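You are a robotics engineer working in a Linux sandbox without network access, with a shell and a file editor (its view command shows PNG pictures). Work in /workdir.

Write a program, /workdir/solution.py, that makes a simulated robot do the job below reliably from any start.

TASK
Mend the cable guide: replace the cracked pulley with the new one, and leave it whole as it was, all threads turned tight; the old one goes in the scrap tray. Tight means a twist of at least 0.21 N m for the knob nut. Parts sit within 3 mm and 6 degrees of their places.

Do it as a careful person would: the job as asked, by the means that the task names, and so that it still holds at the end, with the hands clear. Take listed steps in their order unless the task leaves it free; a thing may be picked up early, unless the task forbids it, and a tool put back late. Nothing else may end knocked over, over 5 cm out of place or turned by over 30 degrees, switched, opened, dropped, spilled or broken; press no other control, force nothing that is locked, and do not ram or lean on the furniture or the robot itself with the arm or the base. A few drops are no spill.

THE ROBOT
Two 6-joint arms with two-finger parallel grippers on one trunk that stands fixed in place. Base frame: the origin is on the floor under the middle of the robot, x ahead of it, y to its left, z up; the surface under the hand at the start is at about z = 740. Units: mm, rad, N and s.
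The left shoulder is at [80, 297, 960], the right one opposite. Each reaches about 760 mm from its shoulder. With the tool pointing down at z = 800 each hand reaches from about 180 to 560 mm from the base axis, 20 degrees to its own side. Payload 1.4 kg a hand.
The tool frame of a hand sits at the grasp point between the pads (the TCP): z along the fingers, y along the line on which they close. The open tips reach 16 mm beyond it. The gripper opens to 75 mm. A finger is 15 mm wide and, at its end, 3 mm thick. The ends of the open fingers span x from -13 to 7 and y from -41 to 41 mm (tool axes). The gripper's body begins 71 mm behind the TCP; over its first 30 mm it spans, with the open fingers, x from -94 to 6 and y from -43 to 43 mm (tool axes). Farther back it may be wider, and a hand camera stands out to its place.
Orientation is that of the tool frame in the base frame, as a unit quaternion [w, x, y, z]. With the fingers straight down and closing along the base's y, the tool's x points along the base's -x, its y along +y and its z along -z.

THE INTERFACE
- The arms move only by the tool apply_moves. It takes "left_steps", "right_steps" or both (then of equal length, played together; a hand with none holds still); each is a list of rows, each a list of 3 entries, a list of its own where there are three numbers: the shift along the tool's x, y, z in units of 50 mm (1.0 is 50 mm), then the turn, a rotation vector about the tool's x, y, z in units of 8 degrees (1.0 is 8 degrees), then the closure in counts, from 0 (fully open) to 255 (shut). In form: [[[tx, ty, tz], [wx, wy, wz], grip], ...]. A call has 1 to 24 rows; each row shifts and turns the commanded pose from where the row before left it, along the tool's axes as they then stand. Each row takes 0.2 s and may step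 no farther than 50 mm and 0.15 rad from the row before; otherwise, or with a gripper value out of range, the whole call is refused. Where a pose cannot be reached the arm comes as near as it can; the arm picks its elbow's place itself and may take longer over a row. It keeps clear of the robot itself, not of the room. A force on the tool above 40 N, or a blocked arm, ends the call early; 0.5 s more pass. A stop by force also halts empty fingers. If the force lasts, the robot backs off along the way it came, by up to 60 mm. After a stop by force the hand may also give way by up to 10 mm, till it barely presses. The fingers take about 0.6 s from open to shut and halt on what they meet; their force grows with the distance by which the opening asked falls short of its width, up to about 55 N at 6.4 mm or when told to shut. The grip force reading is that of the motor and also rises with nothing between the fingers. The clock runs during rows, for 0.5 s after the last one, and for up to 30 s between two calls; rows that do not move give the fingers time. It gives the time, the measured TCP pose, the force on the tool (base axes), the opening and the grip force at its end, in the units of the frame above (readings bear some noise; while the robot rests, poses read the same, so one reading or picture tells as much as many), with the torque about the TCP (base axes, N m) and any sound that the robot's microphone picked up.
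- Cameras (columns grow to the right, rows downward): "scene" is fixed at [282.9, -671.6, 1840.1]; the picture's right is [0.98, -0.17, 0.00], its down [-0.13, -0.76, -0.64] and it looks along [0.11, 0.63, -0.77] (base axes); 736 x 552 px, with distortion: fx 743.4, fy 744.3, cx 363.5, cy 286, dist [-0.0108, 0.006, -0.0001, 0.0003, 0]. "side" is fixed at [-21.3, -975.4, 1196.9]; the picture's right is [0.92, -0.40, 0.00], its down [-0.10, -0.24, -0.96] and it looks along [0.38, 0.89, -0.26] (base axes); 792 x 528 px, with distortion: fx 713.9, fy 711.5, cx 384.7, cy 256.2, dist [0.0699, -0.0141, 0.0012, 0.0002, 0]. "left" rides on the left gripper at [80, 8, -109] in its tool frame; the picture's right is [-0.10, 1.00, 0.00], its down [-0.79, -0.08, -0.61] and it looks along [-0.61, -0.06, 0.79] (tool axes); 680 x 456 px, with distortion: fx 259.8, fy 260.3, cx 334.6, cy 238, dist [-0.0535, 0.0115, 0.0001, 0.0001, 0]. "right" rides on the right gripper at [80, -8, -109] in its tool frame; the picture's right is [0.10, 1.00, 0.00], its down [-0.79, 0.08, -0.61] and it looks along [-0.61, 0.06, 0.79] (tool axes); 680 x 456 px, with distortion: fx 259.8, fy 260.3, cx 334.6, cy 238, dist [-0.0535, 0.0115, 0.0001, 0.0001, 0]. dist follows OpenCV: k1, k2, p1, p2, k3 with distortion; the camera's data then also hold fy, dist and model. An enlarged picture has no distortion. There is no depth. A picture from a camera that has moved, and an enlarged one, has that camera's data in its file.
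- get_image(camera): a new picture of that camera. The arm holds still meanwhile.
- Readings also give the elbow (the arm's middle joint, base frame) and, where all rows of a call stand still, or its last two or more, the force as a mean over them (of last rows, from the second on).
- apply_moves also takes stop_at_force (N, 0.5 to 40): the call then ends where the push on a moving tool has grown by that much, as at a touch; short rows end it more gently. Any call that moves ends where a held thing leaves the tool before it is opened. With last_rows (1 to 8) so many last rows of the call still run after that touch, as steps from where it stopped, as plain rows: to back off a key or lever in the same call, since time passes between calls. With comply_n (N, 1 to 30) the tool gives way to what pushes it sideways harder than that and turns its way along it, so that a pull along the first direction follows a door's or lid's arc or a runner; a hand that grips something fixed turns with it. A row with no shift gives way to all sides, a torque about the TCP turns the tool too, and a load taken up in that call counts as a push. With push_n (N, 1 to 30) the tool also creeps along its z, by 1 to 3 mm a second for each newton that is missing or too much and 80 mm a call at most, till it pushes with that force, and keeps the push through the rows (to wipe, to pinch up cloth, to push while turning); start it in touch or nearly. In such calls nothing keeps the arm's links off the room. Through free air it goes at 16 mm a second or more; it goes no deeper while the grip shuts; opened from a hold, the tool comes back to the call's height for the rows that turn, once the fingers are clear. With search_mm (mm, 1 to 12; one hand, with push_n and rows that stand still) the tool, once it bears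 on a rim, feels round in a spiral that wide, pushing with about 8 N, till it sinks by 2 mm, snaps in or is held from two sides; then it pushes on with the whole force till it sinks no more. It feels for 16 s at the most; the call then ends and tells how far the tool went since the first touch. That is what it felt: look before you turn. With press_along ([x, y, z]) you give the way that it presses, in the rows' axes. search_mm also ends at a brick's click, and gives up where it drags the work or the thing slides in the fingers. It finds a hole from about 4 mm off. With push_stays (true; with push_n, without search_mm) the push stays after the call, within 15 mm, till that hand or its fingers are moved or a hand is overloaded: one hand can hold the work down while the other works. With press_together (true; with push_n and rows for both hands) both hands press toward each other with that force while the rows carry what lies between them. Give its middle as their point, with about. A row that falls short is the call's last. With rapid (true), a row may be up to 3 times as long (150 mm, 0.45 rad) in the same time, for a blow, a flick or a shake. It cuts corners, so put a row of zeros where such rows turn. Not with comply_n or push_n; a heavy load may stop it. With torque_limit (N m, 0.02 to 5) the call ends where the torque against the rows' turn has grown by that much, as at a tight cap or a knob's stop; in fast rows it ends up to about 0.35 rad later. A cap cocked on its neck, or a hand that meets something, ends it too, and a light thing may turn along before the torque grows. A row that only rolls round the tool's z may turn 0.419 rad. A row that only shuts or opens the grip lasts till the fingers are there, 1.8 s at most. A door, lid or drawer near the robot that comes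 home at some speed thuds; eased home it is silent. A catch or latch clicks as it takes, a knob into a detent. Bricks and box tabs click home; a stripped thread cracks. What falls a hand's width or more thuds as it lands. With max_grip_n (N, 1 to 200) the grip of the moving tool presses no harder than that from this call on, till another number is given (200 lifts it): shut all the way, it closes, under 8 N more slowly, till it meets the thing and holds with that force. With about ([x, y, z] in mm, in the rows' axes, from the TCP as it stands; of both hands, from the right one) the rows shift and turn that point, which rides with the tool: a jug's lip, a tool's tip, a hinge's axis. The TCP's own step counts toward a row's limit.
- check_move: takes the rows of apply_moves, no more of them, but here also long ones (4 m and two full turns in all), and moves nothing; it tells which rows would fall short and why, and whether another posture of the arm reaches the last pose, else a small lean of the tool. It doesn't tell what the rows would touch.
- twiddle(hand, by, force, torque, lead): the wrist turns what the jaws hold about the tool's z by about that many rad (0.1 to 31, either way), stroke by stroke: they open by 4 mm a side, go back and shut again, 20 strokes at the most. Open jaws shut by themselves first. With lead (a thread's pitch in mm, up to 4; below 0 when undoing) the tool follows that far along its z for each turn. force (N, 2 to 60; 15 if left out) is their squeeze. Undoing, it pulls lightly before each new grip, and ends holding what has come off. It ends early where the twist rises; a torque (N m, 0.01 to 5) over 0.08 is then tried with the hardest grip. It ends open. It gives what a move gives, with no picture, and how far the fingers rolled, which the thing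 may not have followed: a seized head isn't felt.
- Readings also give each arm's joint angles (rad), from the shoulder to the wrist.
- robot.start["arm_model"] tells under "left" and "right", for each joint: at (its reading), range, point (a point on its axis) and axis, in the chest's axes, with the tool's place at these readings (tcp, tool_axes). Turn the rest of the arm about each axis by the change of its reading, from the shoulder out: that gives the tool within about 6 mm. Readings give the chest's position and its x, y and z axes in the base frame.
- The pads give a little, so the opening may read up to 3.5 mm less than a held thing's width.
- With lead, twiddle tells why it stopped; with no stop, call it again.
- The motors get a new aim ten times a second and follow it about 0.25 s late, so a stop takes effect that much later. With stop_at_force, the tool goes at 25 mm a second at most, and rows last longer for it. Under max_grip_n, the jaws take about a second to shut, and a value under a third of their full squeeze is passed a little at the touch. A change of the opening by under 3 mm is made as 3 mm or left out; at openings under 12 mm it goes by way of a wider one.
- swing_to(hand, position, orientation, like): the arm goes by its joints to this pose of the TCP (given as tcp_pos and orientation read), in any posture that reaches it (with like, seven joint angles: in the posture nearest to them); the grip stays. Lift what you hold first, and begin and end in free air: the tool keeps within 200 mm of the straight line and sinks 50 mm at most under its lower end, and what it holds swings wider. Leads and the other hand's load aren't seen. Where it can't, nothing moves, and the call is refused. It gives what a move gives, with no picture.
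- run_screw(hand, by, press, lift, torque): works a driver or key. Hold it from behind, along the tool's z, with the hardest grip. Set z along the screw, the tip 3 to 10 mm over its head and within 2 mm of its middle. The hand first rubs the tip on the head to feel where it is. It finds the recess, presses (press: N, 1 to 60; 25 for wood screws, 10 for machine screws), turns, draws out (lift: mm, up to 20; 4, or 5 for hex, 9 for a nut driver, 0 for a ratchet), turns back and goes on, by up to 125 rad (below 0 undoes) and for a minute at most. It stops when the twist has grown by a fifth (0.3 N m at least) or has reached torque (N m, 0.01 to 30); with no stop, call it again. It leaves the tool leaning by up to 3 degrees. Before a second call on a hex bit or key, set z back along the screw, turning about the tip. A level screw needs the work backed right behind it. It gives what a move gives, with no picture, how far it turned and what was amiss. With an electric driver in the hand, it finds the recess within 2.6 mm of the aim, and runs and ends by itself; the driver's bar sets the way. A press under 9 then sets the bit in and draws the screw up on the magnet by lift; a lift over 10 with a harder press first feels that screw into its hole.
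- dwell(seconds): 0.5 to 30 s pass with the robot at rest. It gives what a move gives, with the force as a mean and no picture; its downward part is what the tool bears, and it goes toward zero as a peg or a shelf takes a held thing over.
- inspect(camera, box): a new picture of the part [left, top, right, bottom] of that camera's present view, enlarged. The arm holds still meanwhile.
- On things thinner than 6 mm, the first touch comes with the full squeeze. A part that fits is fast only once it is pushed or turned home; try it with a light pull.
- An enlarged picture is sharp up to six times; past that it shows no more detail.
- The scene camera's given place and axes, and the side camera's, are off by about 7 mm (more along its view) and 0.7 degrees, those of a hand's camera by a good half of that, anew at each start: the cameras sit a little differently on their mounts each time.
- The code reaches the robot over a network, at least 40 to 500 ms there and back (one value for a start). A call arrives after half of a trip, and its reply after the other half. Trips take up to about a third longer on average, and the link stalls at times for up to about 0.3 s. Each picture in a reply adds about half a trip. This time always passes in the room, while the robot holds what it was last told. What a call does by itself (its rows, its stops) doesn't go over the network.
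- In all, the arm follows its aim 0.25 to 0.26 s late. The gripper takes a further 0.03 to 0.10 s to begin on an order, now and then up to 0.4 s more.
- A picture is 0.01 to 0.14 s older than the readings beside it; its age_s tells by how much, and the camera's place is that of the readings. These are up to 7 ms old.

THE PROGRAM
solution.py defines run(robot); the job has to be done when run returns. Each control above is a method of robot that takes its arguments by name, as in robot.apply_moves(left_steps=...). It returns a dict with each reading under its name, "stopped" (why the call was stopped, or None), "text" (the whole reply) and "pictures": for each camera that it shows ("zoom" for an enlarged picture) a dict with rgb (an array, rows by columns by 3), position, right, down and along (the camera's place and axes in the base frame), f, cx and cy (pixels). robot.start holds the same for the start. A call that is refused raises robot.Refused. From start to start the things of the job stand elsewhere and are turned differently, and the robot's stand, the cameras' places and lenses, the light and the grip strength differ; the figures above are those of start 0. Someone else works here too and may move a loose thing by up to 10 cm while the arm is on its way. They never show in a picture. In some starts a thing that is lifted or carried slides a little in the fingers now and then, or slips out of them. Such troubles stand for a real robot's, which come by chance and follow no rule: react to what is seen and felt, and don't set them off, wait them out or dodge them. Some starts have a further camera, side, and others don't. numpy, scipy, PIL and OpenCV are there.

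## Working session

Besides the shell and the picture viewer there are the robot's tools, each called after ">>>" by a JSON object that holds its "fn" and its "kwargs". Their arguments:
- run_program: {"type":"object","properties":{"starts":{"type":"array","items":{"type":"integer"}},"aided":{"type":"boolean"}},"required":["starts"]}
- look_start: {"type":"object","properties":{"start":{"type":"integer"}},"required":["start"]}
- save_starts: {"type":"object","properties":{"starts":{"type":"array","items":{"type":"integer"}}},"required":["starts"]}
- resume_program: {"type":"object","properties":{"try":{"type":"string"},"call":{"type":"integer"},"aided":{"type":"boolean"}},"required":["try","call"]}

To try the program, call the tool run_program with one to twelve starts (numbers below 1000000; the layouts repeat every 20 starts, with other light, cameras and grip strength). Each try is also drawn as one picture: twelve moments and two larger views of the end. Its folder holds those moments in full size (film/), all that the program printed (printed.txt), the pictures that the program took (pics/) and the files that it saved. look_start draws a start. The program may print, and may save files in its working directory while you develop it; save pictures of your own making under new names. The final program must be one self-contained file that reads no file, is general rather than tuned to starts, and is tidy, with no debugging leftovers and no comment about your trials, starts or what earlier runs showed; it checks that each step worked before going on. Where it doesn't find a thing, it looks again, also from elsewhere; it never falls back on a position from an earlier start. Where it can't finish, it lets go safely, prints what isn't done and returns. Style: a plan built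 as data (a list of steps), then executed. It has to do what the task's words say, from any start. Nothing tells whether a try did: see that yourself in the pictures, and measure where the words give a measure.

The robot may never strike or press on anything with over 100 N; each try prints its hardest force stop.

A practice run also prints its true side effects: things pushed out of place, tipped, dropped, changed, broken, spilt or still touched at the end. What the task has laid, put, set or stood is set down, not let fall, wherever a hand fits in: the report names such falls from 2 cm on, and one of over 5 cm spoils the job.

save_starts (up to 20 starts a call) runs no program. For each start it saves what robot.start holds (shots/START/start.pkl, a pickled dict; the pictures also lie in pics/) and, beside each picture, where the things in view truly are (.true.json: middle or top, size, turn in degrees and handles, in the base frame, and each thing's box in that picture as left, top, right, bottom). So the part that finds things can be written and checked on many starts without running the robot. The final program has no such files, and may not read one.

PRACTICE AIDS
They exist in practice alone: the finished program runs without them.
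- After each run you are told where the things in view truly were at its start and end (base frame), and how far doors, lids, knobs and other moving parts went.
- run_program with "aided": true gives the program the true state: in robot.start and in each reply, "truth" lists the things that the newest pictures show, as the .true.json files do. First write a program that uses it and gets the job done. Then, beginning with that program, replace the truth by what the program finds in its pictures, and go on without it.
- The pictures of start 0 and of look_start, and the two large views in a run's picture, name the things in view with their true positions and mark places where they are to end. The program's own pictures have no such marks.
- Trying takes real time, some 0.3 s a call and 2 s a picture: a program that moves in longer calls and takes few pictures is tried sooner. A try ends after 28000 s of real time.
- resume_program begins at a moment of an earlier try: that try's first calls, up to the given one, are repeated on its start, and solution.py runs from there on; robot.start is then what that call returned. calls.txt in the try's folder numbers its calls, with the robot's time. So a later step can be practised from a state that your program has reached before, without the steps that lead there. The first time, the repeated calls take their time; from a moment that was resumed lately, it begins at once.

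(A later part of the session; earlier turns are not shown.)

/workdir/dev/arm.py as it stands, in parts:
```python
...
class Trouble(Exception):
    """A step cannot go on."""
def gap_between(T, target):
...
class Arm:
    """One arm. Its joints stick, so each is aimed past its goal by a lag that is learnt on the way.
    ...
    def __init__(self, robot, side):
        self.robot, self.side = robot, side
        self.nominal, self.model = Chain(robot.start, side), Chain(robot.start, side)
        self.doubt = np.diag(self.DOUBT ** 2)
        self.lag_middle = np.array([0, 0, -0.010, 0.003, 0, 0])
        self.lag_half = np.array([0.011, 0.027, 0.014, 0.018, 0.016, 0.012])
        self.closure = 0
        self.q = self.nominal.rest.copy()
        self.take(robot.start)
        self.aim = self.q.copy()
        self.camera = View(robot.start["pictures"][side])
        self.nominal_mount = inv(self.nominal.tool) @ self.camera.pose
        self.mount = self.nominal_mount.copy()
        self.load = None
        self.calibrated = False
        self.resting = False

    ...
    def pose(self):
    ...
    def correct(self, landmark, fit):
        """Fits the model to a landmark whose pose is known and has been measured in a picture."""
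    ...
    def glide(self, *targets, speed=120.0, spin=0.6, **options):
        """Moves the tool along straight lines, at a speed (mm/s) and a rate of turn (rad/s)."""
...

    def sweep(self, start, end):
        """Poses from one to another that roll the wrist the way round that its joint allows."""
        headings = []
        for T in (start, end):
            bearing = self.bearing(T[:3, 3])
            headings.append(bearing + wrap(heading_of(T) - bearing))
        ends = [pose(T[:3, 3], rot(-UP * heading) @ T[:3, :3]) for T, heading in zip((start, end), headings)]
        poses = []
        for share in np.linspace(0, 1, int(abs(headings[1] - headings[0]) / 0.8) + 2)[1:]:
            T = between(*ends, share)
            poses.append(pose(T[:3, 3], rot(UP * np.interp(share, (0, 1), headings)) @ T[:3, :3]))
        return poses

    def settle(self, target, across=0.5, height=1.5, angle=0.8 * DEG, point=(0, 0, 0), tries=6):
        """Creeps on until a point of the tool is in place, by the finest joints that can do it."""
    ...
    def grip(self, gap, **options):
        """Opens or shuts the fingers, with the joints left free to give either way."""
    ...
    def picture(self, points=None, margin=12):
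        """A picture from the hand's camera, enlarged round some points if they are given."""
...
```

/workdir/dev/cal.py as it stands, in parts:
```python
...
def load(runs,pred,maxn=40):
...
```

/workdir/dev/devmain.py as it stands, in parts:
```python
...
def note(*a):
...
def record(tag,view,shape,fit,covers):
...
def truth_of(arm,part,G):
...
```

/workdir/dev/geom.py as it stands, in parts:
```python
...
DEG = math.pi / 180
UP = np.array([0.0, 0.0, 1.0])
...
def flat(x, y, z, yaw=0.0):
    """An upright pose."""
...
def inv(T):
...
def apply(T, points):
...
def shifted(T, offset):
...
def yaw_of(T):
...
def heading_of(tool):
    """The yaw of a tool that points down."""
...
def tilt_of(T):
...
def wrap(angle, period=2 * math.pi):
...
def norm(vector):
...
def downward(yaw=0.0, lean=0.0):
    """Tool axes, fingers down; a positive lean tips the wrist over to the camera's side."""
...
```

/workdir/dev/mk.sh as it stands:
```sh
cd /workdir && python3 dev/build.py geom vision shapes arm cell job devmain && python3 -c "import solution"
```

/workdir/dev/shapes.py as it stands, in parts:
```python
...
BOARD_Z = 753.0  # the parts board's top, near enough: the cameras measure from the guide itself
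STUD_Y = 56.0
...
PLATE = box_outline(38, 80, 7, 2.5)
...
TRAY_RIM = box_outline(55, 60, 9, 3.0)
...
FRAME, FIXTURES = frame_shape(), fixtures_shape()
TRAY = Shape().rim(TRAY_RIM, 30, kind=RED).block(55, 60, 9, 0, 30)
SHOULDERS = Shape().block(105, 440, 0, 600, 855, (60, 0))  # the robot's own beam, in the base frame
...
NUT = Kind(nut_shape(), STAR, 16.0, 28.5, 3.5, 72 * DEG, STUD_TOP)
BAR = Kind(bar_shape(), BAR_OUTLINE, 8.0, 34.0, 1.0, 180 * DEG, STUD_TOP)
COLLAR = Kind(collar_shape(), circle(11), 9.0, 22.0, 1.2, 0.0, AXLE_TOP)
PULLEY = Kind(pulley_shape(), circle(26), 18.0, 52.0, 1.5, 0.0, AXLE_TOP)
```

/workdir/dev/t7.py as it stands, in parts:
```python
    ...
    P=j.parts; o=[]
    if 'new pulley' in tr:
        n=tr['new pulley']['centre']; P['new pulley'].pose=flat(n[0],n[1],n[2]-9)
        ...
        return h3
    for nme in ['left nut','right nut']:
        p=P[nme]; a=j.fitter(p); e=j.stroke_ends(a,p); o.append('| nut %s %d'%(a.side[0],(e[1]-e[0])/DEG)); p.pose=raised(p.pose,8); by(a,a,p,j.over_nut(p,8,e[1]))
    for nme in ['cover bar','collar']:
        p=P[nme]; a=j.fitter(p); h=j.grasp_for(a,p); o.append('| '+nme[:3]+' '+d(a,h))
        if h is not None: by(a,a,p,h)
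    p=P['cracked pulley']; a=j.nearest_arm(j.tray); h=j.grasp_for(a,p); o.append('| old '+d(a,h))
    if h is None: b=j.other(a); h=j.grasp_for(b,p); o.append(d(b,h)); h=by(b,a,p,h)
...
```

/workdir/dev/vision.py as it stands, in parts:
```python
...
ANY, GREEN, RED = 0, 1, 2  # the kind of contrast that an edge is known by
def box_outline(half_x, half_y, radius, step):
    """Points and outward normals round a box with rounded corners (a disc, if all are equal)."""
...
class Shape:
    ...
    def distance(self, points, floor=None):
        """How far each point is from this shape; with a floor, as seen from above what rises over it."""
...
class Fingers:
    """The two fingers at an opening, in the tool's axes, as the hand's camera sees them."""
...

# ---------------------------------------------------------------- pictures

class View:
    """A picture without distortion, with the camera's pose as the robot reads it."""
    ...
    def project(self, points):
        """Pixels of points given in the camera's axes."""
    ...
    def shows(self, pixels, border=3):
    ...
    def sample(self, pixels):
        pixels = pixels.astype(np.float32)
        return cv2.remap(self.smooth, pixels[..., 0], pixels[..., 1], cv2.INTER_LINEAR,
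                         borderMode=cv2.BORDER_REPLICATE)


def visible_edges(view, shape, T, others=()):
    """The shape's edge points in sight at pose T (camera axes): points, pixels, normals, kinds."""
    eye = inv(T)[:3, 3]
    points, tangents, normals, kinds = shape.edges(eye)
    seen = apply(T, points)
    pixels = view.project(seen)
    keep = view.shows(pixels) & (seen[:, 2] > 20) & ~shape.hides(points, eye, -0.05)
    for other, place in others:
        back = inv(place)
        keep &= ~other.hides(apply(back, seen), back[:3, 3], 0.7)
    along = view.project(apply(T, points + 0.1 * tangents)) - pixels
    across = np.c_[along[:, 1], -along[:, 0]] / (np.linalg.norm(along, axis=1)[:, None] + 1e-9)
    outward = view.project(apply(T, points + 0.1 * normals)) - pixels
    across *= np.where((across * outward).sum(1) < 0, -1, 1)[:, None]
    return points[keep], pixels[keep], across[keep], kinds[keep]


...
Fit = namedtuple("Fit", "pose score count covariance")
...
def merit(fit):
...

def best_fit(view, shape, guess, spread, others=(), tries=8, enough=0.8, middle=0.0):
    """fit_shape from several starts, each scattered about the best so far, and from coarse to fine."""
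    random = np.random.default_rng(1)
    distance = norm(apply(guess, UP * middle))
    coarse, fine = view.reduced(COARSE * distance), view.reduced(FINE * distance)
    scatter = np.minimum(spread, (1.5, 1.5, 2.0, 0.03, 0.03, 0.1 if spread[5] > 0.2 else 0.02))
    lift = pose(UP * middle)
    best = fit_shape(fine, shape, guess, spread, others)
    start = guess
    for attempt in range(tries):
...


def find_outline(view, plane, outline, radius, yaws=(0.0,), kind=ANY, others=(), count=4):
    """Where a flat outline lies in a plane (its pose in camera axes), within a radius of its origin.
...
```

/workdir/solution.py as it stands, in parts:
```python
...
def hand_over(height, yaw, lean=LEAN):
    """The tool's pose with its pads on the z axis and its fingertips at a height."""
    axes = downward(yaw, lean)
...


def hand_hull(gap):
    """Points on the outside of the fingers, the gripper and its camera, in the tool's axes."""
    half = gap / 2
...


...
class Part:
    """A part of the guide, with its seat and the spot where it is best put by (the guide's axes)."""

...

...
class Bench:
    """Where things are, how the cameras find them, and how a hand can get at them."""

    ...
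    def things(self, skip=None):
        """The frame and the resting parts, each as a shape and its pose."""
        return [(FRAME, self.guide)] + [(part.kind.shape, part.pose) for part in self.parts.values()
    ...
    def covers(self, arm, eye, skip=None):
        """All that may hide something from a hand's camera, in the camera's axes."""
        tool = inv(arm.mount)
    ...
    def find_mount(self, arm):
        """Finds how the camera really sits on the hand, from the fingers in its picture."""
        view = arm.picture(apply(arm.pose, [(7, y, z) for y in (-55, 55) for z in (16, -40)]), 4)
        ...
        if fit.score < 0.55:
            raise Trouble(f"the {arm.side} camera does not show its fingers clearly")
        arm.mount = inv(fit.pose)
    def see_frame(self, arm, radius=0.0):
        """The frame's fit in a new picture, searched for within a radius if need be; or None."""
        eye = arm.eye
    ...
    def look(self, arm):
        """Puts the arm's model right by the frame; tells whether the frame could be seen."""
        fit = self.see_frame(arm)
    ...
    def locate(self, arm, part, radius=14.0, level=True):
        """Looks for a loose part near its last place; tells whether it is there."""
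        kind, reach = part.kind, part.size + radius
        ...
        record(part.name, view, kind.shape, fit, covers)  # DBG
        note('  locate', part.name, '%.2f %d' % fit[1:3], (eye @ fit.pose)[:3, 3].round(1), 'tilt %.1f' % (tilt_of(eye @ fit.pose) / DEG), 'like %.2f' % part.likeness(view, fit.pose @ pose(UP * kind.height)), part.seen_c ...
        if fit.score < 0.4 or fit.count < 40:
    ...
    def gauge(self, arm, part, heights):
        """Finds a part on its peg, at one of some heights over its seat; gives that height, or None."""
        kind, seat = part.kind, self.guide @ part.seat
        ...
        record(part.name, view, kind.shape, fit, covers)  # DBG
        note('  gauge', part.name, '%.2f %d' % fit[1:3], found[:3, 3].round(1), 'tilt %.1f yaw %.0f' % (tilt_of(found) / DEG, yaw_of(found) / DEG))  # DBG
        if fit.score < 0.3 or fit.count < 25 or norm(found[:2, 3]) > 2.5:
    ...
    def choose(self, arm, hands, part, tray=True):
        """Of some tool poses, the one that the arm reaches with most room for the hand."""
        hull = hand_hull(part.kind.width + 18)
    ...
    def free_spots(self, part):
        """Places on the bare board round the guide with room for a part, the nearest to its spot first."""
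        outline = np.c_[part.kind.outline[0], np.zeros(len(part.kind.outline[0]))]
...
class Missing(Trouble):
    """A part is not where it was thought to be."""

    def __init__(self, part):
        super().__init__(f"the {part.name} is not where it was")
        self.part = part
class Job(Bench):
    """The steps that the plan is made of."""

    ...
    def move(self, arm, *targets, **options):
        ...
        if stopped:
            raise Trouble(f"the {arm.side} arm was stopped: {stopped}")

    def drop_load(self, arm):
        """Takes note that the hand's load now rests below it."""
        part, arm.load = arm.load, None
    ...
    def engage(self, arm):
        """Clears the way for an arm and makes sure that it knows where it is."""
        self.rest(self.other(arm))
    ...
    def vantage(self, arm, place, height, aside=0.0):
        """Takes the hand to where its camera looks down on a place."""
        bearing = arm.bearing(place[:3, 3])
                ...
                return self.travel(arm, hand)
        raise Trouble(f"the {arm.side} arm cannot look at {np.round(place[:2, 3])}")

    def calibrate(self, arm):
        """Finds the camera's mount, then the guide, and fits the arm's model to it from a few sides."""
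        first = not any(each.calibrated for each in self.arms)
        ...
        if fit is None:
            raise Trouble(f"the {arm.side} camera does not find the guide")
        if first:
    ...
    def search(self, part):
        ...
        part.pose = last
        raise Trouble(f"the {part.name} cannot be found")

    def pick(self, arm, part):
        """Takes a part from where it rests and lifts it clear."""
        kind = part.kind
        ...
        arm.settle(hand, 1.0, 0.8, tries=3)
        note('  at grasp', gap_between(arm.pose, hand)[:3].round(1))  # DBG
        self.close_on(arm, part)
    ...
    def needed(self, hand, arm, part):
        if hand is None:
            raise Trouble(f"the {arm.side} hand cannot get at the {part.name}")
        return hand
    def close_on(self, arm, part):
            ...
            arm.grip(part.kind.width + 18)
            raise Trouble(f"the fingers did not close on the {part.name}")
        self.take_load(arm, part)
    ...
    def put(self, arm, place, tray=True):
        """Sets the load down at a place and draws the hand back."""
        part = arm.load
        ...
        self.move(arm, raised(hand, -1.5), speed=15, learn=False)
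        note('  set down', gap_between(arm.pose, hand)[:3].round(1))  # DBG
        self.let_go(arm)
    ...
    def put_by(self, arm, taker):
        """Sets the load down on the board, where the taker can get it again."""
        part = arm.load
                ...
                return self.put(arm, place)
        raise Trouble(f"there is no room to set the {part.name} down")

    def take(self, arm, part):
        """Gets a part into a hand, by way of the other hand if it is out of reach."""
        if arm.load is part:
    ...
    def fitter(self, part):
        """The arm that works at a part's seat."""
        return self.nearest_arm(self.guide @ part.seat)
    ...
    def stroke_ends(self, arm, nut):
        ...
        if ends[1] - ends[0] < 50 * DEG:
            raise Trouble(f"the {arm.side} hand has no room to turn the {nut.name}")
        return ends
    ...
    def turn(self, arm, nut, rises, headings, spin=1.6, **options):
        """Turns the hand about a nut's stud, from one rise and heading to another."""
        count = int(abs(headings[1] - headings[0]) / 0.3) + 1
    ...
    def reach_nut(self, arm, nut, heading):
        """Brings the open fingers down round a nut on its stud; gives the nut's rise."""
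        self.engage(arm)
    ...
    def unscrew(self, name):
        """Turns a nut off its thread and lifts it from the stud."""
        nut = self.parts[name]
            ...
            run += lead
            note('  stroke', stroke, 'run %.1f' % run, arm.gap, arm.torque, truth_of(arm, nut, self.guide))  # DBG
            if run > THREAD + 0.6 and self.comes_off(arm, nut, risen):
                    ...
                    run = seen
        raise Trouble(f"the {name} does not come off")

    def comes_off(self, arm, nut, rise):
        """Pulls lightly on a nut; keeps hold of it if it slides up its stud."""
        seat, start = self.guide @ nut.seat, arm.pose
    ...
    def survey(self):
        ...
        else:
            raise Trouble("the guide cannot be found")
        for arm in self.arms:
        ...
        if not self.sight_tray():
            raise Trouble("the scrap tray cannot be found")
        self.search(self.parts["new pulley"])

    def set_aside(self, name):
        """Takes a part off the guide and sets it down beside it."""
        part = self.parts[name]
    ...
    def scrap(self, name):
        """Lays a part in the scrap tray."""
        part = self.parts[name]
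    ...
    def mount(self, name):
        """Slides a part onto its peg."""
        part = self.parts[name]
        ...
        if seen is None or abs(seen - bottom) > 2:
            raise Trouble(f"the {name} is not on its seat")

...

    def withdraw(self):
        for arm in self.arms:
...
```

View /workdir/pics/a.png

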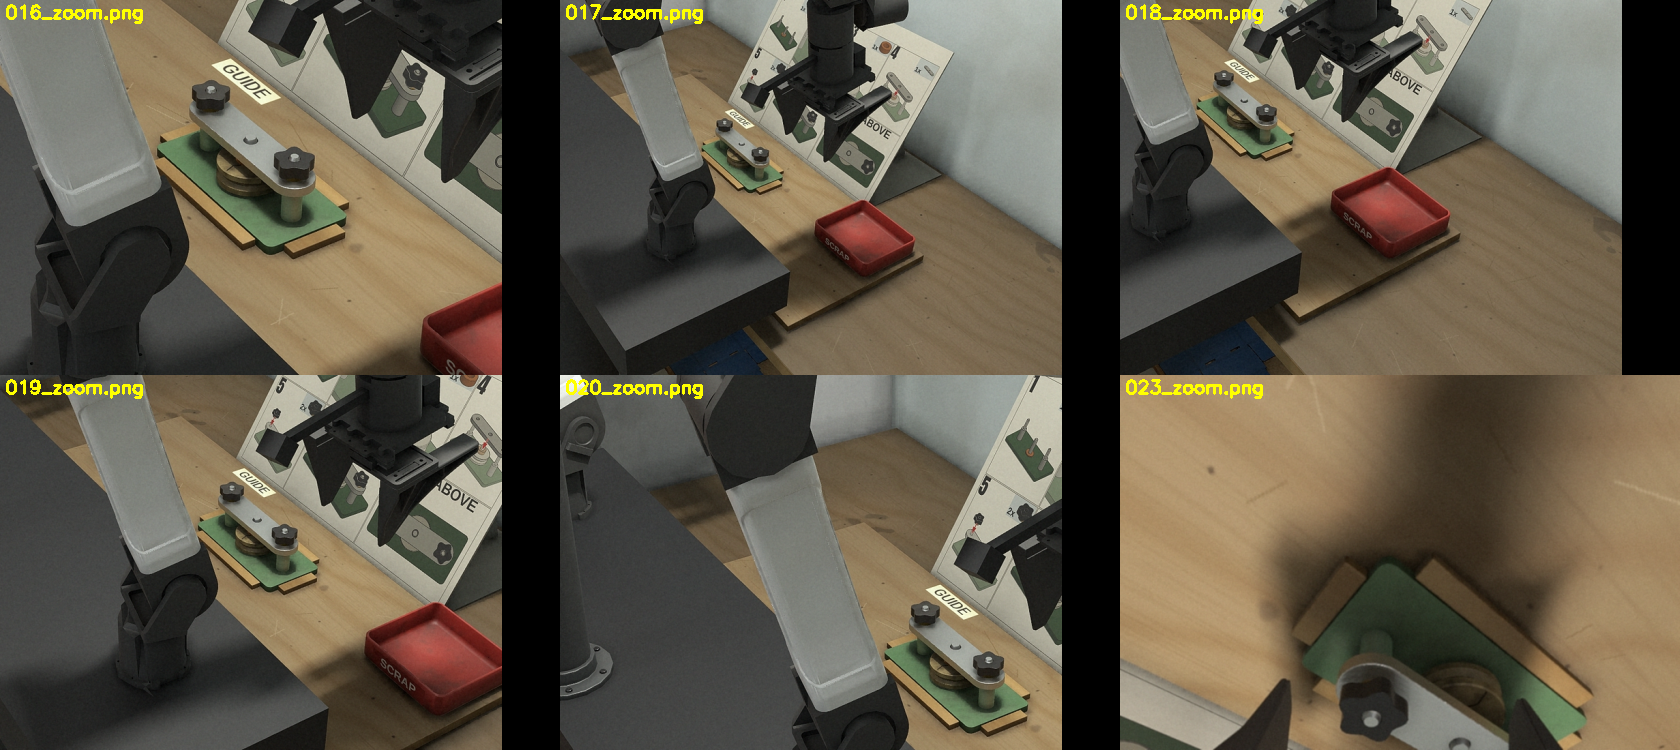

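```bash
cd /workdir/dev; cp cell.py cell_v1.py; cp job.py job_v1.py
cat > cell.py <<'E'
from arm import *  # DEV

# ---------------------------------------------------------------- what is known of the bench

LEAN = 11 * DEG  # puts the wrist right over the fingertips, so that the hand can turn on the spot
TRAVEL_Z = BOARD_Z + 105  # the tool's height on its way from place to place
CLEARANCE = 13.0  # between what is carried and what it passes


def hand_over(height, yaw, lean=LEAN):
    """The tool's pose with its pads on the z axis and its fingertips at a height."""
    axes = downward(yaw, lean)
    pads = axes @ (0, 0, 11)
    lowest = min((axes @ (x, 0, 16))[2] for x in (7, -4))
    return pose((-pads[0], -pads[1], height - lowest), axes)


def hand_hull(gap):
    """Points on the outside of the fingers, the gripper and its camera, in the tool's axes."""
    half = gap / 2
    levels = ((16, (-6, 7), (half, half + 4)), (0, (-18, -5, 7), (half, half + 6)),
              (-12, (-28, -10, 8), (half, half + 8)), (-26, (-43, -18, 8), (half, half + 13)),
              (-40, (-58, -25, 8), (half, half + 19)), (-71, (-94, -44, 6), (15, 45)),
              (-105, (-94, 6, 105), (15, 45)), (-140, (-94, 110), (20, 60)))
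    return np.array([(x, sign * y, z) for z, xs, ys in levels for x in xs for y in ys for sign in (1, -1)], float)


def raised(T, height):
    return shifted(T, UP * height)


def aloft(T):
    return raised(T, max(0.0, TRAVEL_Z - T[2, 3]))


def apart(a, b):
    """The level distance between two poses."""
    return norm(a[:2, 3] - b[:2, 3])


def box_corners(half_x, half_y, low, high):
    return np.array([(x, y, z) for x in (-half_x, half_x) for y in (-half_y, half_y) for z in (low, high)], float)


def on_plane(points):
    return np.c_[points, np.zeros(len(points))]


class Part:
    """A part of the guide, with its seat and the spot where it is best put by (the guide's axes)."""

    def __init__(self, name, kind, seat, spot, colour, seated=True):
        self.name, self.kind, self.seat, self.spot = name, kind, pose(seat), np.array(spot, float)
        self.colour = colour  # brightness and blueness, as logarithms of their ratios to the wood's
        self.seated = seated  # on its peg
        self.pose = None  # in the base frame, while it rests somewhere
        self.grasp = None  # in the tool's axes, while it is held

    @property
    def size(self):
        return float(np.linalg.norm(self.kind.outline[0], axis=1).max())

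    @property
    def level(self):
        """Whether it lies flat on the board."""
        return abs(self.pose[2, 3] - BOARD_Z) < 3 and tilt_of(self.pose) < 2.5 * DEG

    def yaws(self, step=6 * DEG):
        period = self.kind.period
        return np.arange(0, period, step) - period / 2 if period else [0.0]

    def likeness(self, view, top, wood):
        """How well (0 to 1) the colour of a top face at this pose suits the part."""
        points, normals = self.kind.outline
        red, green, blue = np.log((view.colour_at(apply(top, on_plane(points - 3 * normals))) + 5) / (wood + 5))
        self.seen_colour = (round(float(green), 2), round(float(blue - red), 2))  # DBG
        brightness, blueness = self.colour
        return float(np.exp(-0.5 * (((green - brightness) / 0.7) ** 2 + ((blue - red - blueness) / 0.22) ** 2)))


class Bench:
    """Where things are, how the cameras find them, and how a hand can get at them."""

    def __init__(self, robot):
        self.robot = robot
        self.arms = [Arm(robot, "left"), Arm(robot, "right")]
        self.guide = None
        self.tray = None
        self.parts = {part.name: part for part in (
            Part("left nut", NUT, (0, STUD_Y, 46), (10, 138), (-0.7, 0.4)),
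            Part("right nut", NUT, (0, -STUD_Y, 46), (10, -138), (-0.7, 0.4)),
            Part("cover bar", BAR, (0, 0, 38), (-100, 0), (0.3, 0.4)),
            Part("collar", COLLAR, (0, 0, 28), (-45, -135), (0.0, -0.5)),
            Part("cracked pulley", PULLEY, (0, 0, 10), (-105, -135), (-0.2, 0.0)),
            Part("new pulley", PULLEY, (0, 0, 10), (-105, 135), (0.3, 0.35), seated=False))}

    def set_guide(self, place):
        place = flat(place[0, 3], place[1, 3], BOARD_Z, yaw_of(place))
        for part in self.parts.values():
            if part.seated:
                part.pose = place @ (part.seat if part.pose is None else inv(self.guide) @ part.pose)
        self.guide = place

    def things(self, skip=None):
        """The frame and the resting parts, each as a shape and its pose."""
        return [(FRAME, self.guide)] + [(part.kind.shape, part.pose) for part in self.parts.values()
                                        if part is not skip and part.pose is not None]

    def covers(self, arm, eye, skip=None):
        """All that may hide something from a hand's camera, in the camera's axes."""
        tool = inv(arm.mount)
        held = [] if arm.load in (None, skip) else [(arm.load.kind.shape, tool @ arm.load.grasp)]
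        return [(shape, inv(eye) @ place) for shape, place in self.things(skip)] + held + [(Fingers(arm.gap), tool)]

    # ------------------------------------------------------------ seeing

    @staticmethod
    def sight_guide(views):
        """Where some pictures show the guide's green plate, the likeliest place first."""
        middle = flat(420, 0, BOARD_Z)
        places = [place for view in views for place in find_outline(
            view, inv(view.pose) @ raised(middle, 8), PLATE, 300, np.arange(-24, 25, 6) * DEG, GREEN, count=2)]
        note('  guide', [np.round(place, 2) for place in sorted(places, reverse=True)[:3]])  # DBG
        return [middle @ flat(x, y, 0, yaw) for score, x, y, yaw in sorted(places, reverse=True) if score > 0.3]

    def sight_tray(self, arm, place, radius):
        """Looks for the scrap tray's red rim round a place; tells whether it is there."""
        view = arm.picture(apply(place, box_corners(radius + 60, radius + 60, 0, 30)))
        rim = flat(*place[:2, 3], BOARD_Z + 30, yaw_of(place))
        covers = self.covers(arm, arm.eye)
        places = find_outline(view, inv(arm.eye) @ rim, TRAY_RIM, radius, np.arange(-90, 90, 6) * DEG, RED, covers, 1)
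        note('  tray', np.round(places, 2))  # DBG
        if not places or places[0][0] < 0.35:
            return False
        _, x, y, yaw = places[0]
        self.tray = rim @ flat(x, y, -30, yaw)
        record('tray', view, TRAY, Fit(inv(arm.eye) @ self.tray, places[0][0], 0, None), covers)  # DBG
        return True

    def sight(self, arm, part, place, radius):
        """Where round a place the camera sees something like a loose part, the likeliest first."""
        kind, found = part.kind, []
        view = arm.picture(apply(place, box_corners(radius + part.size, radius + part.size, 0, 20)))
        eye, top = arm.eye, flat(*place[:2, 3], BOARD_Z + kind.height - 2, yaw_of(place))
        covers = [(shape, T) for shape, T in self.covers(arm, eye, part) if shape is not FRAME]
        for score, x, y, yaw in find_outline(view, inv(eye) @ top, kind.outline, radius, part.yaws(), ANY, covers, 10):
            face = top @ flat(x, y, 0, yaw)
            found.append((score * part.likeness(view, inv(eye) @ face, arm.wood), raised(face, -kind.height), part.seen_colour))
        found.sort(key=lambda entry: -entry[0])
        note('  sight', part.name, [(round(s, 2), p[:2, 3].round(), c) for s, p, c in found[:4]])  # DBG
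        return [entry[1] for entry in found[:2] if entry[0] > 0.15]

    def find_mount(self, arm):
        """Finds how the camera really sits on the hand, from the fingers in its picture."""
        view = arm.picture(apply(arm.pose, [(7, y, z) for y in (-55, 55) for z in (16, -40)]), 4)
        starts = np.random.default_rng(0).normal(size=(12, 3)) * 2.5
        fit = max((best_fit(view, Fingers(arm.gap), inv(arm.nominal_mount) @ pose(start), [4, 4, 4, .007, .007, .007])
                   for start in starts), key=merit)
        record('fingers', view, Fingers(arm.gap), fit, [])  # DBG
        note('  fingers %.2f %d' % fit[1:3], gap_between(arm.nominal_mount, inv(fit.pose)))  # DBG
        if fit.score < 0.55:
            raise Trouble(f"the {arm.side} camera does not show its fingers clearly")
        arm.mount = inv(fit.pose)

    def see_frame(self, arm, radius=0.0):
        """The frame's fit in a new picture, searched for within a radius if need be; or None."""
        eye = arm.eye
        if len(visible_edges(arm.camera, FRAME, inv(eye) @ self.guide, self.covers(arm, eye)[1:])[0]) < 110:
            return None
        view = arm.picture(apply(self.guide, box_corners(50 + radius, 92 + radius, 0, 40)), 8)
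        guess = inv(arm.eye) @ self.guide

        def fit_at(T, spread):
            return best_fit(view, FRAME, T, spread, self.covers(arm, self.guide @ inv(T))[1:], tries=18, middle=20)

        fits = [fit_at(guess, [4, 4, 4, .02, .02, .02])]
        if radius or fits[0].score < 0.68:
            yaws = np.arange(-10, 11, 2) * DEG if radius else [0.0]
            places = find_outline(view, guess @ pose(UP * 8), PLATE, radius + 15, yaws, GREEN,
                                  self.covers(arm, arm.eye)[-1:], count=2)
            fits += [fit_at(guess @ flat(x, y, 0, yaw), [10, 10, 10, .06, .06, .06]) for _, x, y, yaw in places]
        fit = max(fits, key=merit)
        record('frame', view, FRAME, fit, self.covers(arm, self.guide @ inv(fit.pose))[1:])  # DBG
        if fit.score < 0.58 or fit.count < 100:
            note('  no frame %.2f %d' % fit[1:3])  # DBG
            return None
        if radius:
            arm.wood = view.colour_at(apply(fit.pose, on_plane(box_outline(75, 115, 30, 8)[0])))
        return fit

    def look(self, arm):
        """Puts the arm's model right by the frame; tells whether the frame could be seen."""
        fit = self.see_frame(arm)
        if fit:
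            arm.correct(self.guide, fit)
        return fit is not None

    def locate(self, arm, part, radius=14.0):
        """Looks for a loose part near its last place; tells whether it is there."""
        kind, reach = part.kind, part.size + radius
        top = part.pose @ pose(UP * kind.height)
        view = arm.picture(apply(top, box_corners(reach, reach, -kind.height, 0)), 4)
        eye = arm.eye
        covers = self.covers(arm, eye, part)
        guesses = [inv(eye) @ top @ flat(x, y, -kind.height, yaw) for _, x, y, yaw in
                   find_outline(view, inv(eye) @ top, kind.outline, radius, part.yaws(), others=covers)]
        fits = [best_fit(view, kind.shape, guess, [8, 8, *play, 0.3 if kind.period else 0.01], covers, tries=10,
                         middle=kind.height) for play in ((1.5, .01, .01), (10, .25, .25)) for guess in guesses]
        if not fits:
            return False
        fit = preferred(fits[:len(guesses)], fits[len(guesses):])
        likeness = part.likeness(view, fit.pose @ pose(UP * kind.height), arm.wood)
        record(part.name, view, kind.shape, fit, covers)  # DBG
        note('  locate', part.name, '%.2f %d' % fit[1:3], (eye @ fit.pose)[:3, 3].round(1), 'tilt %.1f' % (tilt_of(eye @ fit.pose) / DEG), 'like %.2f' % likeness, part.seen_colour)  # DBG
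        if fit.score < 0.52 or fit.count < 40 or likeness < 0.05:
            return False
        part.pose = eye @ fit.pose
        return True

    def gauge(self, arm, part, heights):
        """Finds a part on its peg, at one of some heights over its seat; gives that height, or None."""
        kind, seat = part.kind, self.guide @ part.seat
        halves = np.abs(kind.outline[0]).max(0) + 2
        view = arm.picture(apply(seat, box_corners(*halves, min(heights), max(heights) + kind.height)), 4)
        eye = arm.eye
        covers = self.covers(arm, eye, part)
        yaws = part.yaws(18 * DEG) if kind is NUT else [0.0]
        spread = [0.5, 0.5, 3, .02, .02, 0.3 if kind is NUT else 0.01]
        fit = max((best_fit(view, kind.shape, inv(eye) @ seat @ flat(0, 0, height, yaw), spread, covers, tries=3,
                            middle=kind.height) for height in heights for yaw in yaws), key=merit)
        found = inv(seat) @ eye @ fit.pose
        record(part.name, view, kind.shape, fit, covers)  # DBG
        note('  gauge', part.name, '%.2f %d' % fit[1:3], found[:3, 3].round(1), 'tilt %.1f yaw %.0f' % (tilt_of(found) / DEG, yaw_of(found) / DEG))  # DBG
        if fit.score < 0.45 or fit.count < 25 or norm(found[:2, 3]) > 2.5:
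            return None
        if part is not arm.load:
            part.pose = seat @ flat(0, 0, found[2, 3], yaw_of(found))
        return found[2, 3]

    def see_load(self, arm):
        """Measures how the held part sits between the fingers; tells whether it could."""
        part, kind = arm.load, arm.load.kind
        halves = np.abs(kind.outline[0]).max(0) + 5
        view = arm.picture(apply(arm.pose @ part.grasp, box_corners(*halves, -4, kind.height + 2)), 4)
        covers = self.covers(arm, arm.eye, part)[-1:]
        guesses = [inv(arm.mount) @ part.grasp @ flat(0, 0, 0, yaw)
                   for yaw in (part.yaws(18 * DEG) if kind is NUT else [0.0])]
        fit = preferred(*([best_fit(view, kind.shape, guess, [*play, 0.3 if kind is NUT else 0.02], covers, tries=10,
                                    middle=kind.height) for guess in guesses]
                          for play in ((1.5, 1.5, 0.8, .015, .015), (5, 5, 4, .15, .15))))
        record('held ' + part.name, view, kind.shape, fit, covers)  # DBG
        change = gap_between(arm.pose @ part.grasp, arm.eye @ fit.pose)  # DBG
        note('  load', part.name, '%.2f %d' % fit[1:3], (arm.mount @ fit.pose)[:3, 3].round(1), change[:3].round(1), (change[3:] / DEG).round(1), arm.gap)  # DBG
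        if fit.score < 0.45:
            return False
        part.grasp = arm.mount @ fit.pose
        return True

    # ------------------------------------------------------------ planning

    def obstacles(self, skip, tray=True):
        things = self.things(skip) + [(FIXTURES, self.guide), (SHOULDERS, pose())]
        return things + [(TRAY, self.tray)] * (tray and self.tray is not None)

    def headroom(self, arm, hand):
        """How low the tool may be at this place for its load to pass over everything."""
        part = arm.load
        outline = on_plane(part.kind.outline[0][::2])
        points = np.r_[hand_hull(arm.gap), apply(part.grasp, np.r_[outline, outline * 0.55, outline[:1] * 0])]
        points = apply(hand, points)
        drops = np.arange(hand[2, 3] - TRAVEL_Z, points[:, 2].min() - BOARD_Z - CLEARANCE, 4.0)
        tried = (points[None] - drops[:, None, None] * UP).reshape(-1, 3)
        room = np.min([shape.distance(apply(inv(place), tried)) for shape, place in self.obstacles(part)], axis=0)
        clear = np.cumprod(room.reshape(len(drops), len(points)).min(1) > CLEARANCE).sum()
        return TRAVEL_Z - 4.0 * max(clear - 1, 0)

    def choose(self, arm, hands, part, tray, spare):
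        """Of some tool poses, the one that the arm reaches with most room for the hand."""
        hull = hand_hull(part.kind.width + 18)
        obstacles = [(shape, inv(place)) for shape, place in self.obstacles(part, tray)]
        now, ranked = arm.pose, []
        for hand in hands:
            roll = abs(wrap(heading_of(hand) - arm.bearing(hand[:3, 3])))
            if roll > 2.05 - 0.05 * spare:
                continue
            room = np.min([shape.distance(apply(back @ hand, hull)) for shape, back in obstacles], axis=0)
            way = gap_between(now, hand)
            change = 25 * norm(way[3:]) if norm(way[:2]) < 20 else 0
            if room.min() > 1.5 * spare - 1:
                ranked.append((4 * roll + change + (np.maximum(9 - room, 0) ** 2).sum() / 4, hand))
        for _, hand in sorted(ranked, key=lambda pair: pair[0]):
            if arm.room(hand) > 0.05 + 0.08 * spare and arm.room(aloft(hand)) > 0.02 + 0.06 * spare:
                return hand
        return None

    def grasp_for(self, arm, part, place=None, spare=False):
        """A pose in which the arm can take the part (with room to spare, if asked), or None."""
        place = part.pose if place is None else place
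        yaws = (90, -90) if part.kind is BAR else range(0, 360, 10)
        tip = part.kind.tip + (2.5 if place[2, 3] < BOARD_Z - 4 or tilt_of(place) > 3 * DEG else 0)
        for lean in (LEAN, 20 * DEG, 32 * DEG):
            hands = [place @ hand_over(tip, yaw * DEG, lean) for yaw in yaws]
            hand = self.choose(arm, hands, part, not self.in_tray(place), spare)
            if hand is not None:
                return hand
        return None

    def release_for(self, arm, place, spare=False):
        """A pose in which the arm's load stands at a place (the bar the same way round if it can), or None."""
        part = arm.load
        for yaws in ([0], [180]) if part.kind is BAR else [range(0, 360, 10)]:
            hands = [place @ flat(0, 0, 0, yaw * DEG) @ inv(part.grasp) for yaw in yaws]
            hand = self.choose(arm, hands, part, not self.in_tray(place), spare)
            if hand is not None:
                return hand
        return None

    def in_tray(self, place):
        return self.tray is not None and TRAY.distance(apply(inv(self.tray), place[None, :3, 3]), 0)[0] < 0

    def free_spots(self, part):
        """Places on the bare board round the guide with room for a part, the nearest to its spot first."""
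        outline = on_plane(part.kind.outline[0])
        cells = [(x, y) for x in range(-130, 71, 10) for y in range(-165, 166, 15)]
        for cell in sorted(cells, key=lambda cell: norm(cell - part.spot)):
            place = self.guide @ flat(*cell, 0)
            if all(shape.distance(apply(inv(at) @ place, outline), BOARD_Z + 1 - at[2, 3]).min() > 22
                   for shape, at in self.obstacles(part)):
                yield place

    def nearest_arm(self, place):
        return min(self.arms, key=lambda arm: arm.distance(place[:3, 3]))

    def other(self, arm):
        return self.arms[1 - self.arms.index(arm)]
E
python3 - <<'E'
t=open('vision.py').read()
t=t.replace('''def visible_edges(''','''    def colour_at(self, points):
        """The usual colour at those of some points (in the camera's axes) that the picture shows."""
        pixels = self.project(points)
        shown = self.shows(pixels)
        return np.median(self.sample((pixels[shown] if shown.any() else pixels)[None])[0], axis=0)


def visible_edges(''',1).replace('''borderMode=cv2.BORDER_REPLICATE)


    def colour_at''','''borderMode=cv2.BORDER_REPLICATE)

    def colour_at''')
t=t.replace('''def best_fit(''','''def preferred(expected, others):
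    """The best of the fits that keep to what is expected, unless another is clearly better."""
    usual, other = max(expected, key=merit), max(others, key=merit)
    return other if merit(other) > 1.07 * merit(usual) else usual


def best_fit(''',1)
open('vision.py','w').write(t)
t=open('arm.py').read()
t=t.replace("        self.load = None\n","        self.wood = None  # the board's colour, as this camera shows it\n        self.load = None\n")
open('arm.py','w').write(t)
E
cat > job.py <<'E'
from cell import *  # DEV

# ---------------------------------------------------------------- the job

PITCH = 1.25  # the studs' thread, mm a turn
THREAD = 7.5  # how far a nut runs on it
CARRY_N, TURN_N, SPIN_N, HARDEST_N = 40, 25, 12, 200  # grips
TIGHT_NM = 0.50  # the wrist's reading for a tight nut: up to 0.16 N m of it is the wrist's own friction
ATTEMPTS = 5
STATIONS = ((10, 290), (10, -290), (-40, 0), (-90, 150), (-90, -150), (60, 150), (60, -150),
            (-70, 400), (-70, -400), (80, 400), (80, -400))  # the places searched round, in the guide's axes


class Missing(Trouble):
    """A part is not where it was thought to be."""

    def __init__(self, part):
        super().__init__(f"the {part.name} is not where it was")
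        self.part = part


class Job(Bench):
    """The steps that the plan is made of."""

    # ------------------------------------------------------------ moving

    def move(self, arm, *targets, **options):
        stopped = arm.glide(*targets, **options)
        self.mind_load(arm)
        if stopped:
            raise Trouble(f"the {arm.side} arm was stopped: {stopped}")

    def mind_load(self, arm):
        if arm.load and arm.gap < arm.load.kind.width - 6:
            raise Missing(self.unload(arm))

    def unload(self, arm):
        """Takes note that the hand's load now rests below it."""
        part, arm.load = arm.load, None
        place = arm.pose @ part.grasp
        part.pose, part.grasp = flat(*place[:2, 3], BOARD_Z, yaw_of(place)), None
        return part

    def travel(self, arm, target):
        """Goes to a pose: over the top of everything, but no higher than need be with a load."""
        way = gap_between(arm.pose, target)
        if norm(way[:2]) < 12 and norm(way[3:]) < 15 * DEG:
            return self.move(arm, target, speed=50)
        if not arm.load:
            start, end = aloft(arm.pose), aloft(target)
            return self.move(arm, start, *arm.sweep(start, end, 500), target, speed=130)
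        path = [arm.pose, *arm.sweep(arm.pose, target, 15)]
        heights = np.array([self.headroom(arm, hand) for hand in path])
        heights[[0, -1]] = np.maximum(heights[[0, -1]], (arm.pose[2, 3], target[2, 3]))
        stages = np.abs(np.subtract.outer(*[np.arange(len(path))] * 2))
        heights = (heights - 14 * np.maximum(stages - 0.5, 0)).max(1)
        note('  carry', (heights - BOARD_Z).round())  # DBG
        self.move(arm, *(raised(hand, z - hand[2, 3]) for hand, z in zip(path, heights)), target, speed=105)

    def rest(self, arm):
        if not arm.resting:
            self.travel(arm, pose((250, 340 if arm.side == "left" else -340, 1000), downward(0, LEAN)))
            arm.resting = True

    def engage(self, arm):
        """Clears the way for an arm and makes sure that it knows where it is."""
        self.rest(self.other(arm))
        arm.resting = False
        if not arm.calibrated:
            self.calibrate(arm)

    def vantage(self, arm, place, height, aside=0.0, lean=LEAN):
        """Takes the hand to where its camera looks down on a place."""
        bearing = arm.bearing(place[:3, 3])
        for back in (20, -15, 45, 70, -50, *range(95, 300, 25)):
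            hand = flat(*place[:2, 3], BOARD_Z, bearing + aside) @ pose((-back, 0, 0)) @ hand_over(height, 0, lean)
            if arm.room(hand) > 0.15 and self.is_clear(hand):
                return self.travel(arm, hand)
        raise Trouble(f"the {arm.side} arm cannot look at {np.round(place[:2, 3])}")

    def is_clear(self, hand):
        hull = apply(hand, hand_hull(75))
        return SHOULDERS.distance(hull).min() > 10 and (
            self.guide is None or FIXTURES.distance(apply(inv(self.guide), hull)).min() > 15)

    def calibrate(self, arm):
        """Finds the camera's mount, then the guide, and fits the arm's model to it from a few sides."""
        first = not any(each.calibrated for each in self.arms)
        self.vantage(arm, self.guide, 150)
        self.find_mount(arm)
        fit = self.see_frame(arm, 45)
        if fit is None:
            raise Trouble(f"the {arm.side} camera does not find the guide")
        if first:
            self.set_guide(arm.eye @ fit.pose)
        arm.correct(self.guide, fit)
        for aside in (0.7, -0.7):
            self.vantage(arm, self.guide, 110, aside)
            self.look(arm)
        arm.calibrated = True

    # ------------------------------------------------------------ searching

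    def guide_sightings(self):
        """Places where the guide seems to be: in the first pictures, then as the hands look about."""
        yield from self.sight_guide([View(picture) for picture in self.robot.start["pictures"].values()])[:2]
        for y in (100, -100, 300, -300):
            place = flat(380, y, BOARD_Z)
            arm = self.nearest_arm(place)
            self.rest(self.other(arm))
            arm.resting = False
            self.vantage(arm, place, 200, lean=0)
            yield from self.sight_guide([arm.picture()])[:1]

    def lookouts(self, last):
        """Takes a camera over one part of the bench after another, from where a thing last was."""
        places = [self.guide @ pose((x, y, 0)) for x, y in STATIONS]
        if last is not None:
            places = [last] + sorted(places, key=lambda place: apart(place, last))
        for place in places:
            arm = self.nearest_arm(place)
            self.engage(arm)
            try:
                self.vantage(arm, place, 160, lean=0)
            except Trouble:
                continue
            self.look(arm)
            yield arm, place

    def search_tray(self):
        if not any(self.sight_tray(arm, place, 150) for arm, place in self.lookouts(self.tray)):
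            raise Trouble("the scrap tray cannot be found")

    def search(self, part):
        """Finds a part anywhere: on its peg if it was lost there, or loose on the bench."""
        last, part.pose, part.seated = part.pose, None, False
        if last is not None and apart(last, self.guide @ part.seat) < 15 and self.on_peg(part) is not None:
            return
        for arm, station in self.lookouts(last):
            for place in self.sight(arm, part, station, 150):
                if self.confirm(part, place):
                    return
        part.pose = last
        raise Trouble(f"the {part.name} cannot be found")

    def confirm(self, part, place):
        """Looks closely whether a part is at a place."""
        arm = self.nearest_arm(place)
        self.engage(arm)
        for aside in (0.0, 0.8):
            self.vantage(arm, place, 85, aside)
            self.look(arm)
            part.pose = place
            if self.locate(arm, part, 30):
                return True
            part.pose = None
        return False

    def on_peg(self, part):
        """How high over its seat a part sits on its peg, or None."""
        arm, seat = self.fitter(part), self.guide @ part.seat
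        self.engage(arm)
        self.vantage(arm, seat, 85)
        self.look(arm)
        height = self.gauge(arm, part, np.arange(0, part.kind.peg - part.seat[2, 3], 4.0))
        part.seated = height is not None
        return height

    # ------------------------------------------------------------ handling

    def needed(self, hand, arm, part):
        if hand is None:
            raise Trouble(f"the {arm.side} hand cannot get at the {part.name}")
        return hand

    def pick(self, arm, part):
        """Takes a part from where it rests and lifts it clear."""
        kind = part.kind
        self.engage(arm)
        arm.grip(kind.width + 18)
        for height in (50, kind.height + 4):
            self.travel(arm, raised(self.needed(self.grasp_for(arm, part), arm, part), height))
            self.look(arm)
            if not part.seated and not self.locate(arm, part):
                raise Missing(part)
        hand = self.needed(self.grasp_for(arm, part), arm, part)
        self.move(arm, raised(hand, kind.height + 2), speed=40)
        self.move(arm, hand, speed=20)
        arm.settle(hand, 1.0, 0.8, tries=3)
        note('  at grasp', gap_between(arm.pose, hand)[:3].round(1))  # DBG
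        self.close_on(arm, part)
        self.lift(arm)

    def close_on(self, arm, part):
        arm.grip(0, max_grip_n=CARRY_N)
        if not -5 < arm.gap - part.kind.width < 3:
            arm.grip(part.kind.width + 18)
            raise Trouble(f"the fingers did not close on the {part.name}")
        part.grasp = inv(arm.pose) @ part.pose
        part.grasp[1, 3] = 0
        arm.load, part.pose = part, None

    def lift(self, arm):
        self.move(arm, raised(arm.pose, max(self.headroom(arm, arm.pose) - arm.pose[2, 3], 10)), speed=20, learn=False)
        arm.load.seated = False
        self.see_load(arm)

    def put(self, arm, place):
        """Sets the load down at a place and draws the hand back."""
        part = arm.load
        self.travel(arm, raised(self.needed(self.release_for(arm, place), arm, part), 18))
        if apart(place, self.guide) < 200:
            self.look(arm)
        self.see_load(arm)
        hand = self.needed(self.release_for(arm, place), arm, part)
        self.move(arm, raised(hand, 7), speed=40)
        self.move(arm, raised(hand, -2), speed=15, learn=False)
        note('  set down', gap_between(arm.pose, hand)[:3].round(1))  # DBG
        self.let_go(arm)
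        self.move(arm, raised(arm.pose, 45), speed=60)
        part.pose[2, 3] = place[2, 3]
        if not self.locate(arm, part):
            raise Missing(part)

    def let_go(self, arm):
        arm.grip(self.unload(arm).kind.width + 16)

    def put_by(self, arm, taker):
        """Sets the load down on the board, where the taker can get it again."""
        part = arm.load
        for place in self.free_spots(part):
            if self.release_for(arm, place, True) is not None and self.grasp_for(taker, part, place, True) is not None:
                return self.put(arm, place)
        raise Trouble(f"there is no room to set the {part.name} down")

    def take(self, arm, part):
        """Gets a part into a hand, by way of the other hand if it is out of reach."""
        if arm.load is part:
            return
        other = self.other(arm)
        if other.load is part or (self.grasp_for(arm, part, spare=True) is None
                                  and self.grasp_for(other, part) is not None):
            if other.load is not part:
                self.pick(other, part)
            self.put_by(other, arm)
        self.pick(arm, part)

    def held_squarely(self, arm):
        """Whether the load is seen to sit in the fingers as it should for being fitted."""
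        part = arm.load
        if not self.see_load(arm):
            return False
        tips = apply(inv(part.grasp), (1.5, 0, 16))
        lean = tilt_of(inv(part.grasp) @ pose(axes=downward()))
        note('  held', tips.round(1), round(lean / DEG, 1))  # DBG
        return norm(tips[:2]) < 6 and -1.5 < tips[2] - part.kind.tip < 4 and lean < 24 * DEG

    def fitter(self, part):
        """The arm that works at a part's seat."""
        return self.nearest_arm(self.guide @ part.seat)

    def line_up(self, arm, place, nudge):
        """Brings the load to a pose, as finely as the camera can tell, and then a nudge aside."""
        part, place = arm.load, shifted(place, nudge)
        angle = (0.45 if part.kind is BAR else 0.9) * DEG
        self.move(arm, place @ inv(part.grasp), speed=15)
        for look in range(5):
            self.look(arm)
            if look == 0 and not self.see_load(arm):
                raise Trouble(f"the {part.name} is not seen in the fingers")
            miss = gap_between(arm.pose @ part.grasp, place)
            note('  align', miss[:3].round(1), (miss[3:] / DEG).round(1))  # DBG
            if norm(miss[:2]) < 0.55 and norm(miss[3:]) < 1.3 * angle:
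                return
            arm.settle(place @ inv(part.grasp), 0.35, 1.2, angle, part.grasp[:3, 3])
            self.mind_load(arm)

    def slide_on(self, arm, bottom):
        """Lowers the load over its peg until it is a height above its seat."""
        part = arm.load
        seat, entry = self.guide @ part.seat, part.kind.peg - part.seat[2, 3]
        hand = self.needed(self.release_for(arm, raised(seat, bottom)), arm, part)
        self.travel(arm, raised(hand, entry - bottom + 12))
        self.look(arm)
        yaw = yaw_of(inv(seat) @ hand @ part.grasp)
        seat = seat @ flat(0, 0, 0, math.pi * round(yaw / math.pi) if part.kind is BAR else yaw)
        ray = (seat[:3, 3] + UP * entry) - arm.eye[:3, 3]
        onward = np.r_[ray[:2], 0] / norm(ray[:2])
        bias = np.zeros(3)
        for ahead, aside in ((0, 0), (0, 0), (1, 0), (-1, 0), (0, 1), (0, -1), (2, 0), (-2, 0)):
            nudge = bias + ahead * onward + aside * np.cross(UP, onward)
            self.line_up(arm, raised(seat, entry + 2.5), nudge)
            for height in (entry - 1, entry - 7):
                self.move(arm, shifted(seat, nudge + UP * height) @ inv(part.grasp), speed=8, learn=False)
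                note('  down', height, gap_between(arm.pose @ part.grasp, raised(seat, height))[:3].round(1), arm.force)  # DBG
            if (arm.pose @ part.grasp)[2, 3] < seat[2, 3] + entry - 3.5:
                self.move(arm, raised(seat, bottom - 1.5) @ inv(part.grasp), speed=12, learn=False)
                note('  down', bottom, gap_between(arm.pose @ part.grasp, raised(seat, bottom))[:3].round(1), arm.force)  # DBG
                return
            # It stands on the peg's top: that tells how far from the camera it really is.
            if self.look(arm) and self.see_load(arm):
                over = np.clip((arm.pose @ part.grasp)[2, 3] - seat[2, 3] - entry, -2, 2)
                bias = onward * over * norm(ray[:2]) / ray[2]
                note('  on top', over, gap_between(arm.pose @ part.grasp, raised(seat, entry))[:3].round(1))  # DBG
            self.move(arm, raised(arm.pose, 4), speed=12, learn=False)
        raise Trouble(f"the {part.name} does not go onto its peg")

    # ------------------------------------------------------------ nuts

    def stroke_ends(self, arm, nut):
        """The headings between which the hand can turn a nut, the lower first."""
        seat = self.guide @ nut.seat
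        bearing = arm.bearing(seat[:3, 3])
        ends = []
        for way in (-1, 1):
            reach = 0
            while reach < 100 and arm.room(self.over_nut(nut, 8, bearing + way * (reach + 10) * DEG)) > 0.12:
                reach += 10
            ends.append(bearing + way * reach * DEG)
        if ends[1] - ends[0] < 50 * DEG:
            raise Trouble(f"the {arm.side} hand has no room to turn the {nut.name}")
        return ends

    def over_nut(self, nut, rise, heading):
        return pose((self.guide @ nut.seat)[:3, 3]) @ hand_over(NUT.tip + rise, heading)

    def turn(self, arm, nut, rises, headings, spin=1.6, **options):
        """Turns the hand about a nut's stud, from one rise and heading to another."""
        count = int(abs(headings[1] - headings[0]) / 0.3) + 1
        stages = zip(*(np.linspace(*ends, count + 1)[1:] for ends in (rises, headings)))
        self.move(arm, *(self.over_nut(nut, *stage) for stage in stages), spin=spin, rapid=spin > 0.7, **options)

    def reach_nut(self, arm, nut, heading):
        """Brings the open fingers down round a nut on its stud; gives the nut's rise."""
        self.engage(arm)
        arm.grip(50)
        self.travel(arm, self.over_nut(nut, 40, heading))
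        self.look(arm)
        rise = self.gauge(arm, nut, (0, THREAD / 2, THREAD))
        if rise is None:
            raise Missing(nut)
        self.move(arm, self.over_nut(nut, rise, heading), speed=40)
        self.look(arm)
        return rise

    def grip_nut(self, arm, nut, rise, heading, force):
        arm.settle(self.over_nut(nut, rise, heading), 1.5, 1.5, 2 * DEG, tries=2)
        arm.grip(0, max_grip_n=force)
        if not -5 < arm.gap - NUT.width < 4:
            raise Trouble(f"the fingers did not close on the {nut.name}")

    def comes_off(self, arm, nut, rise):
        """Pulls lightly on a nut; keeps hold of it if it slides up its stud."""
        seat, start = self.guide @ nut.seat, arm.pose
        nut.pose = raised(seat, rise)
        self.close_on(arm, nut)
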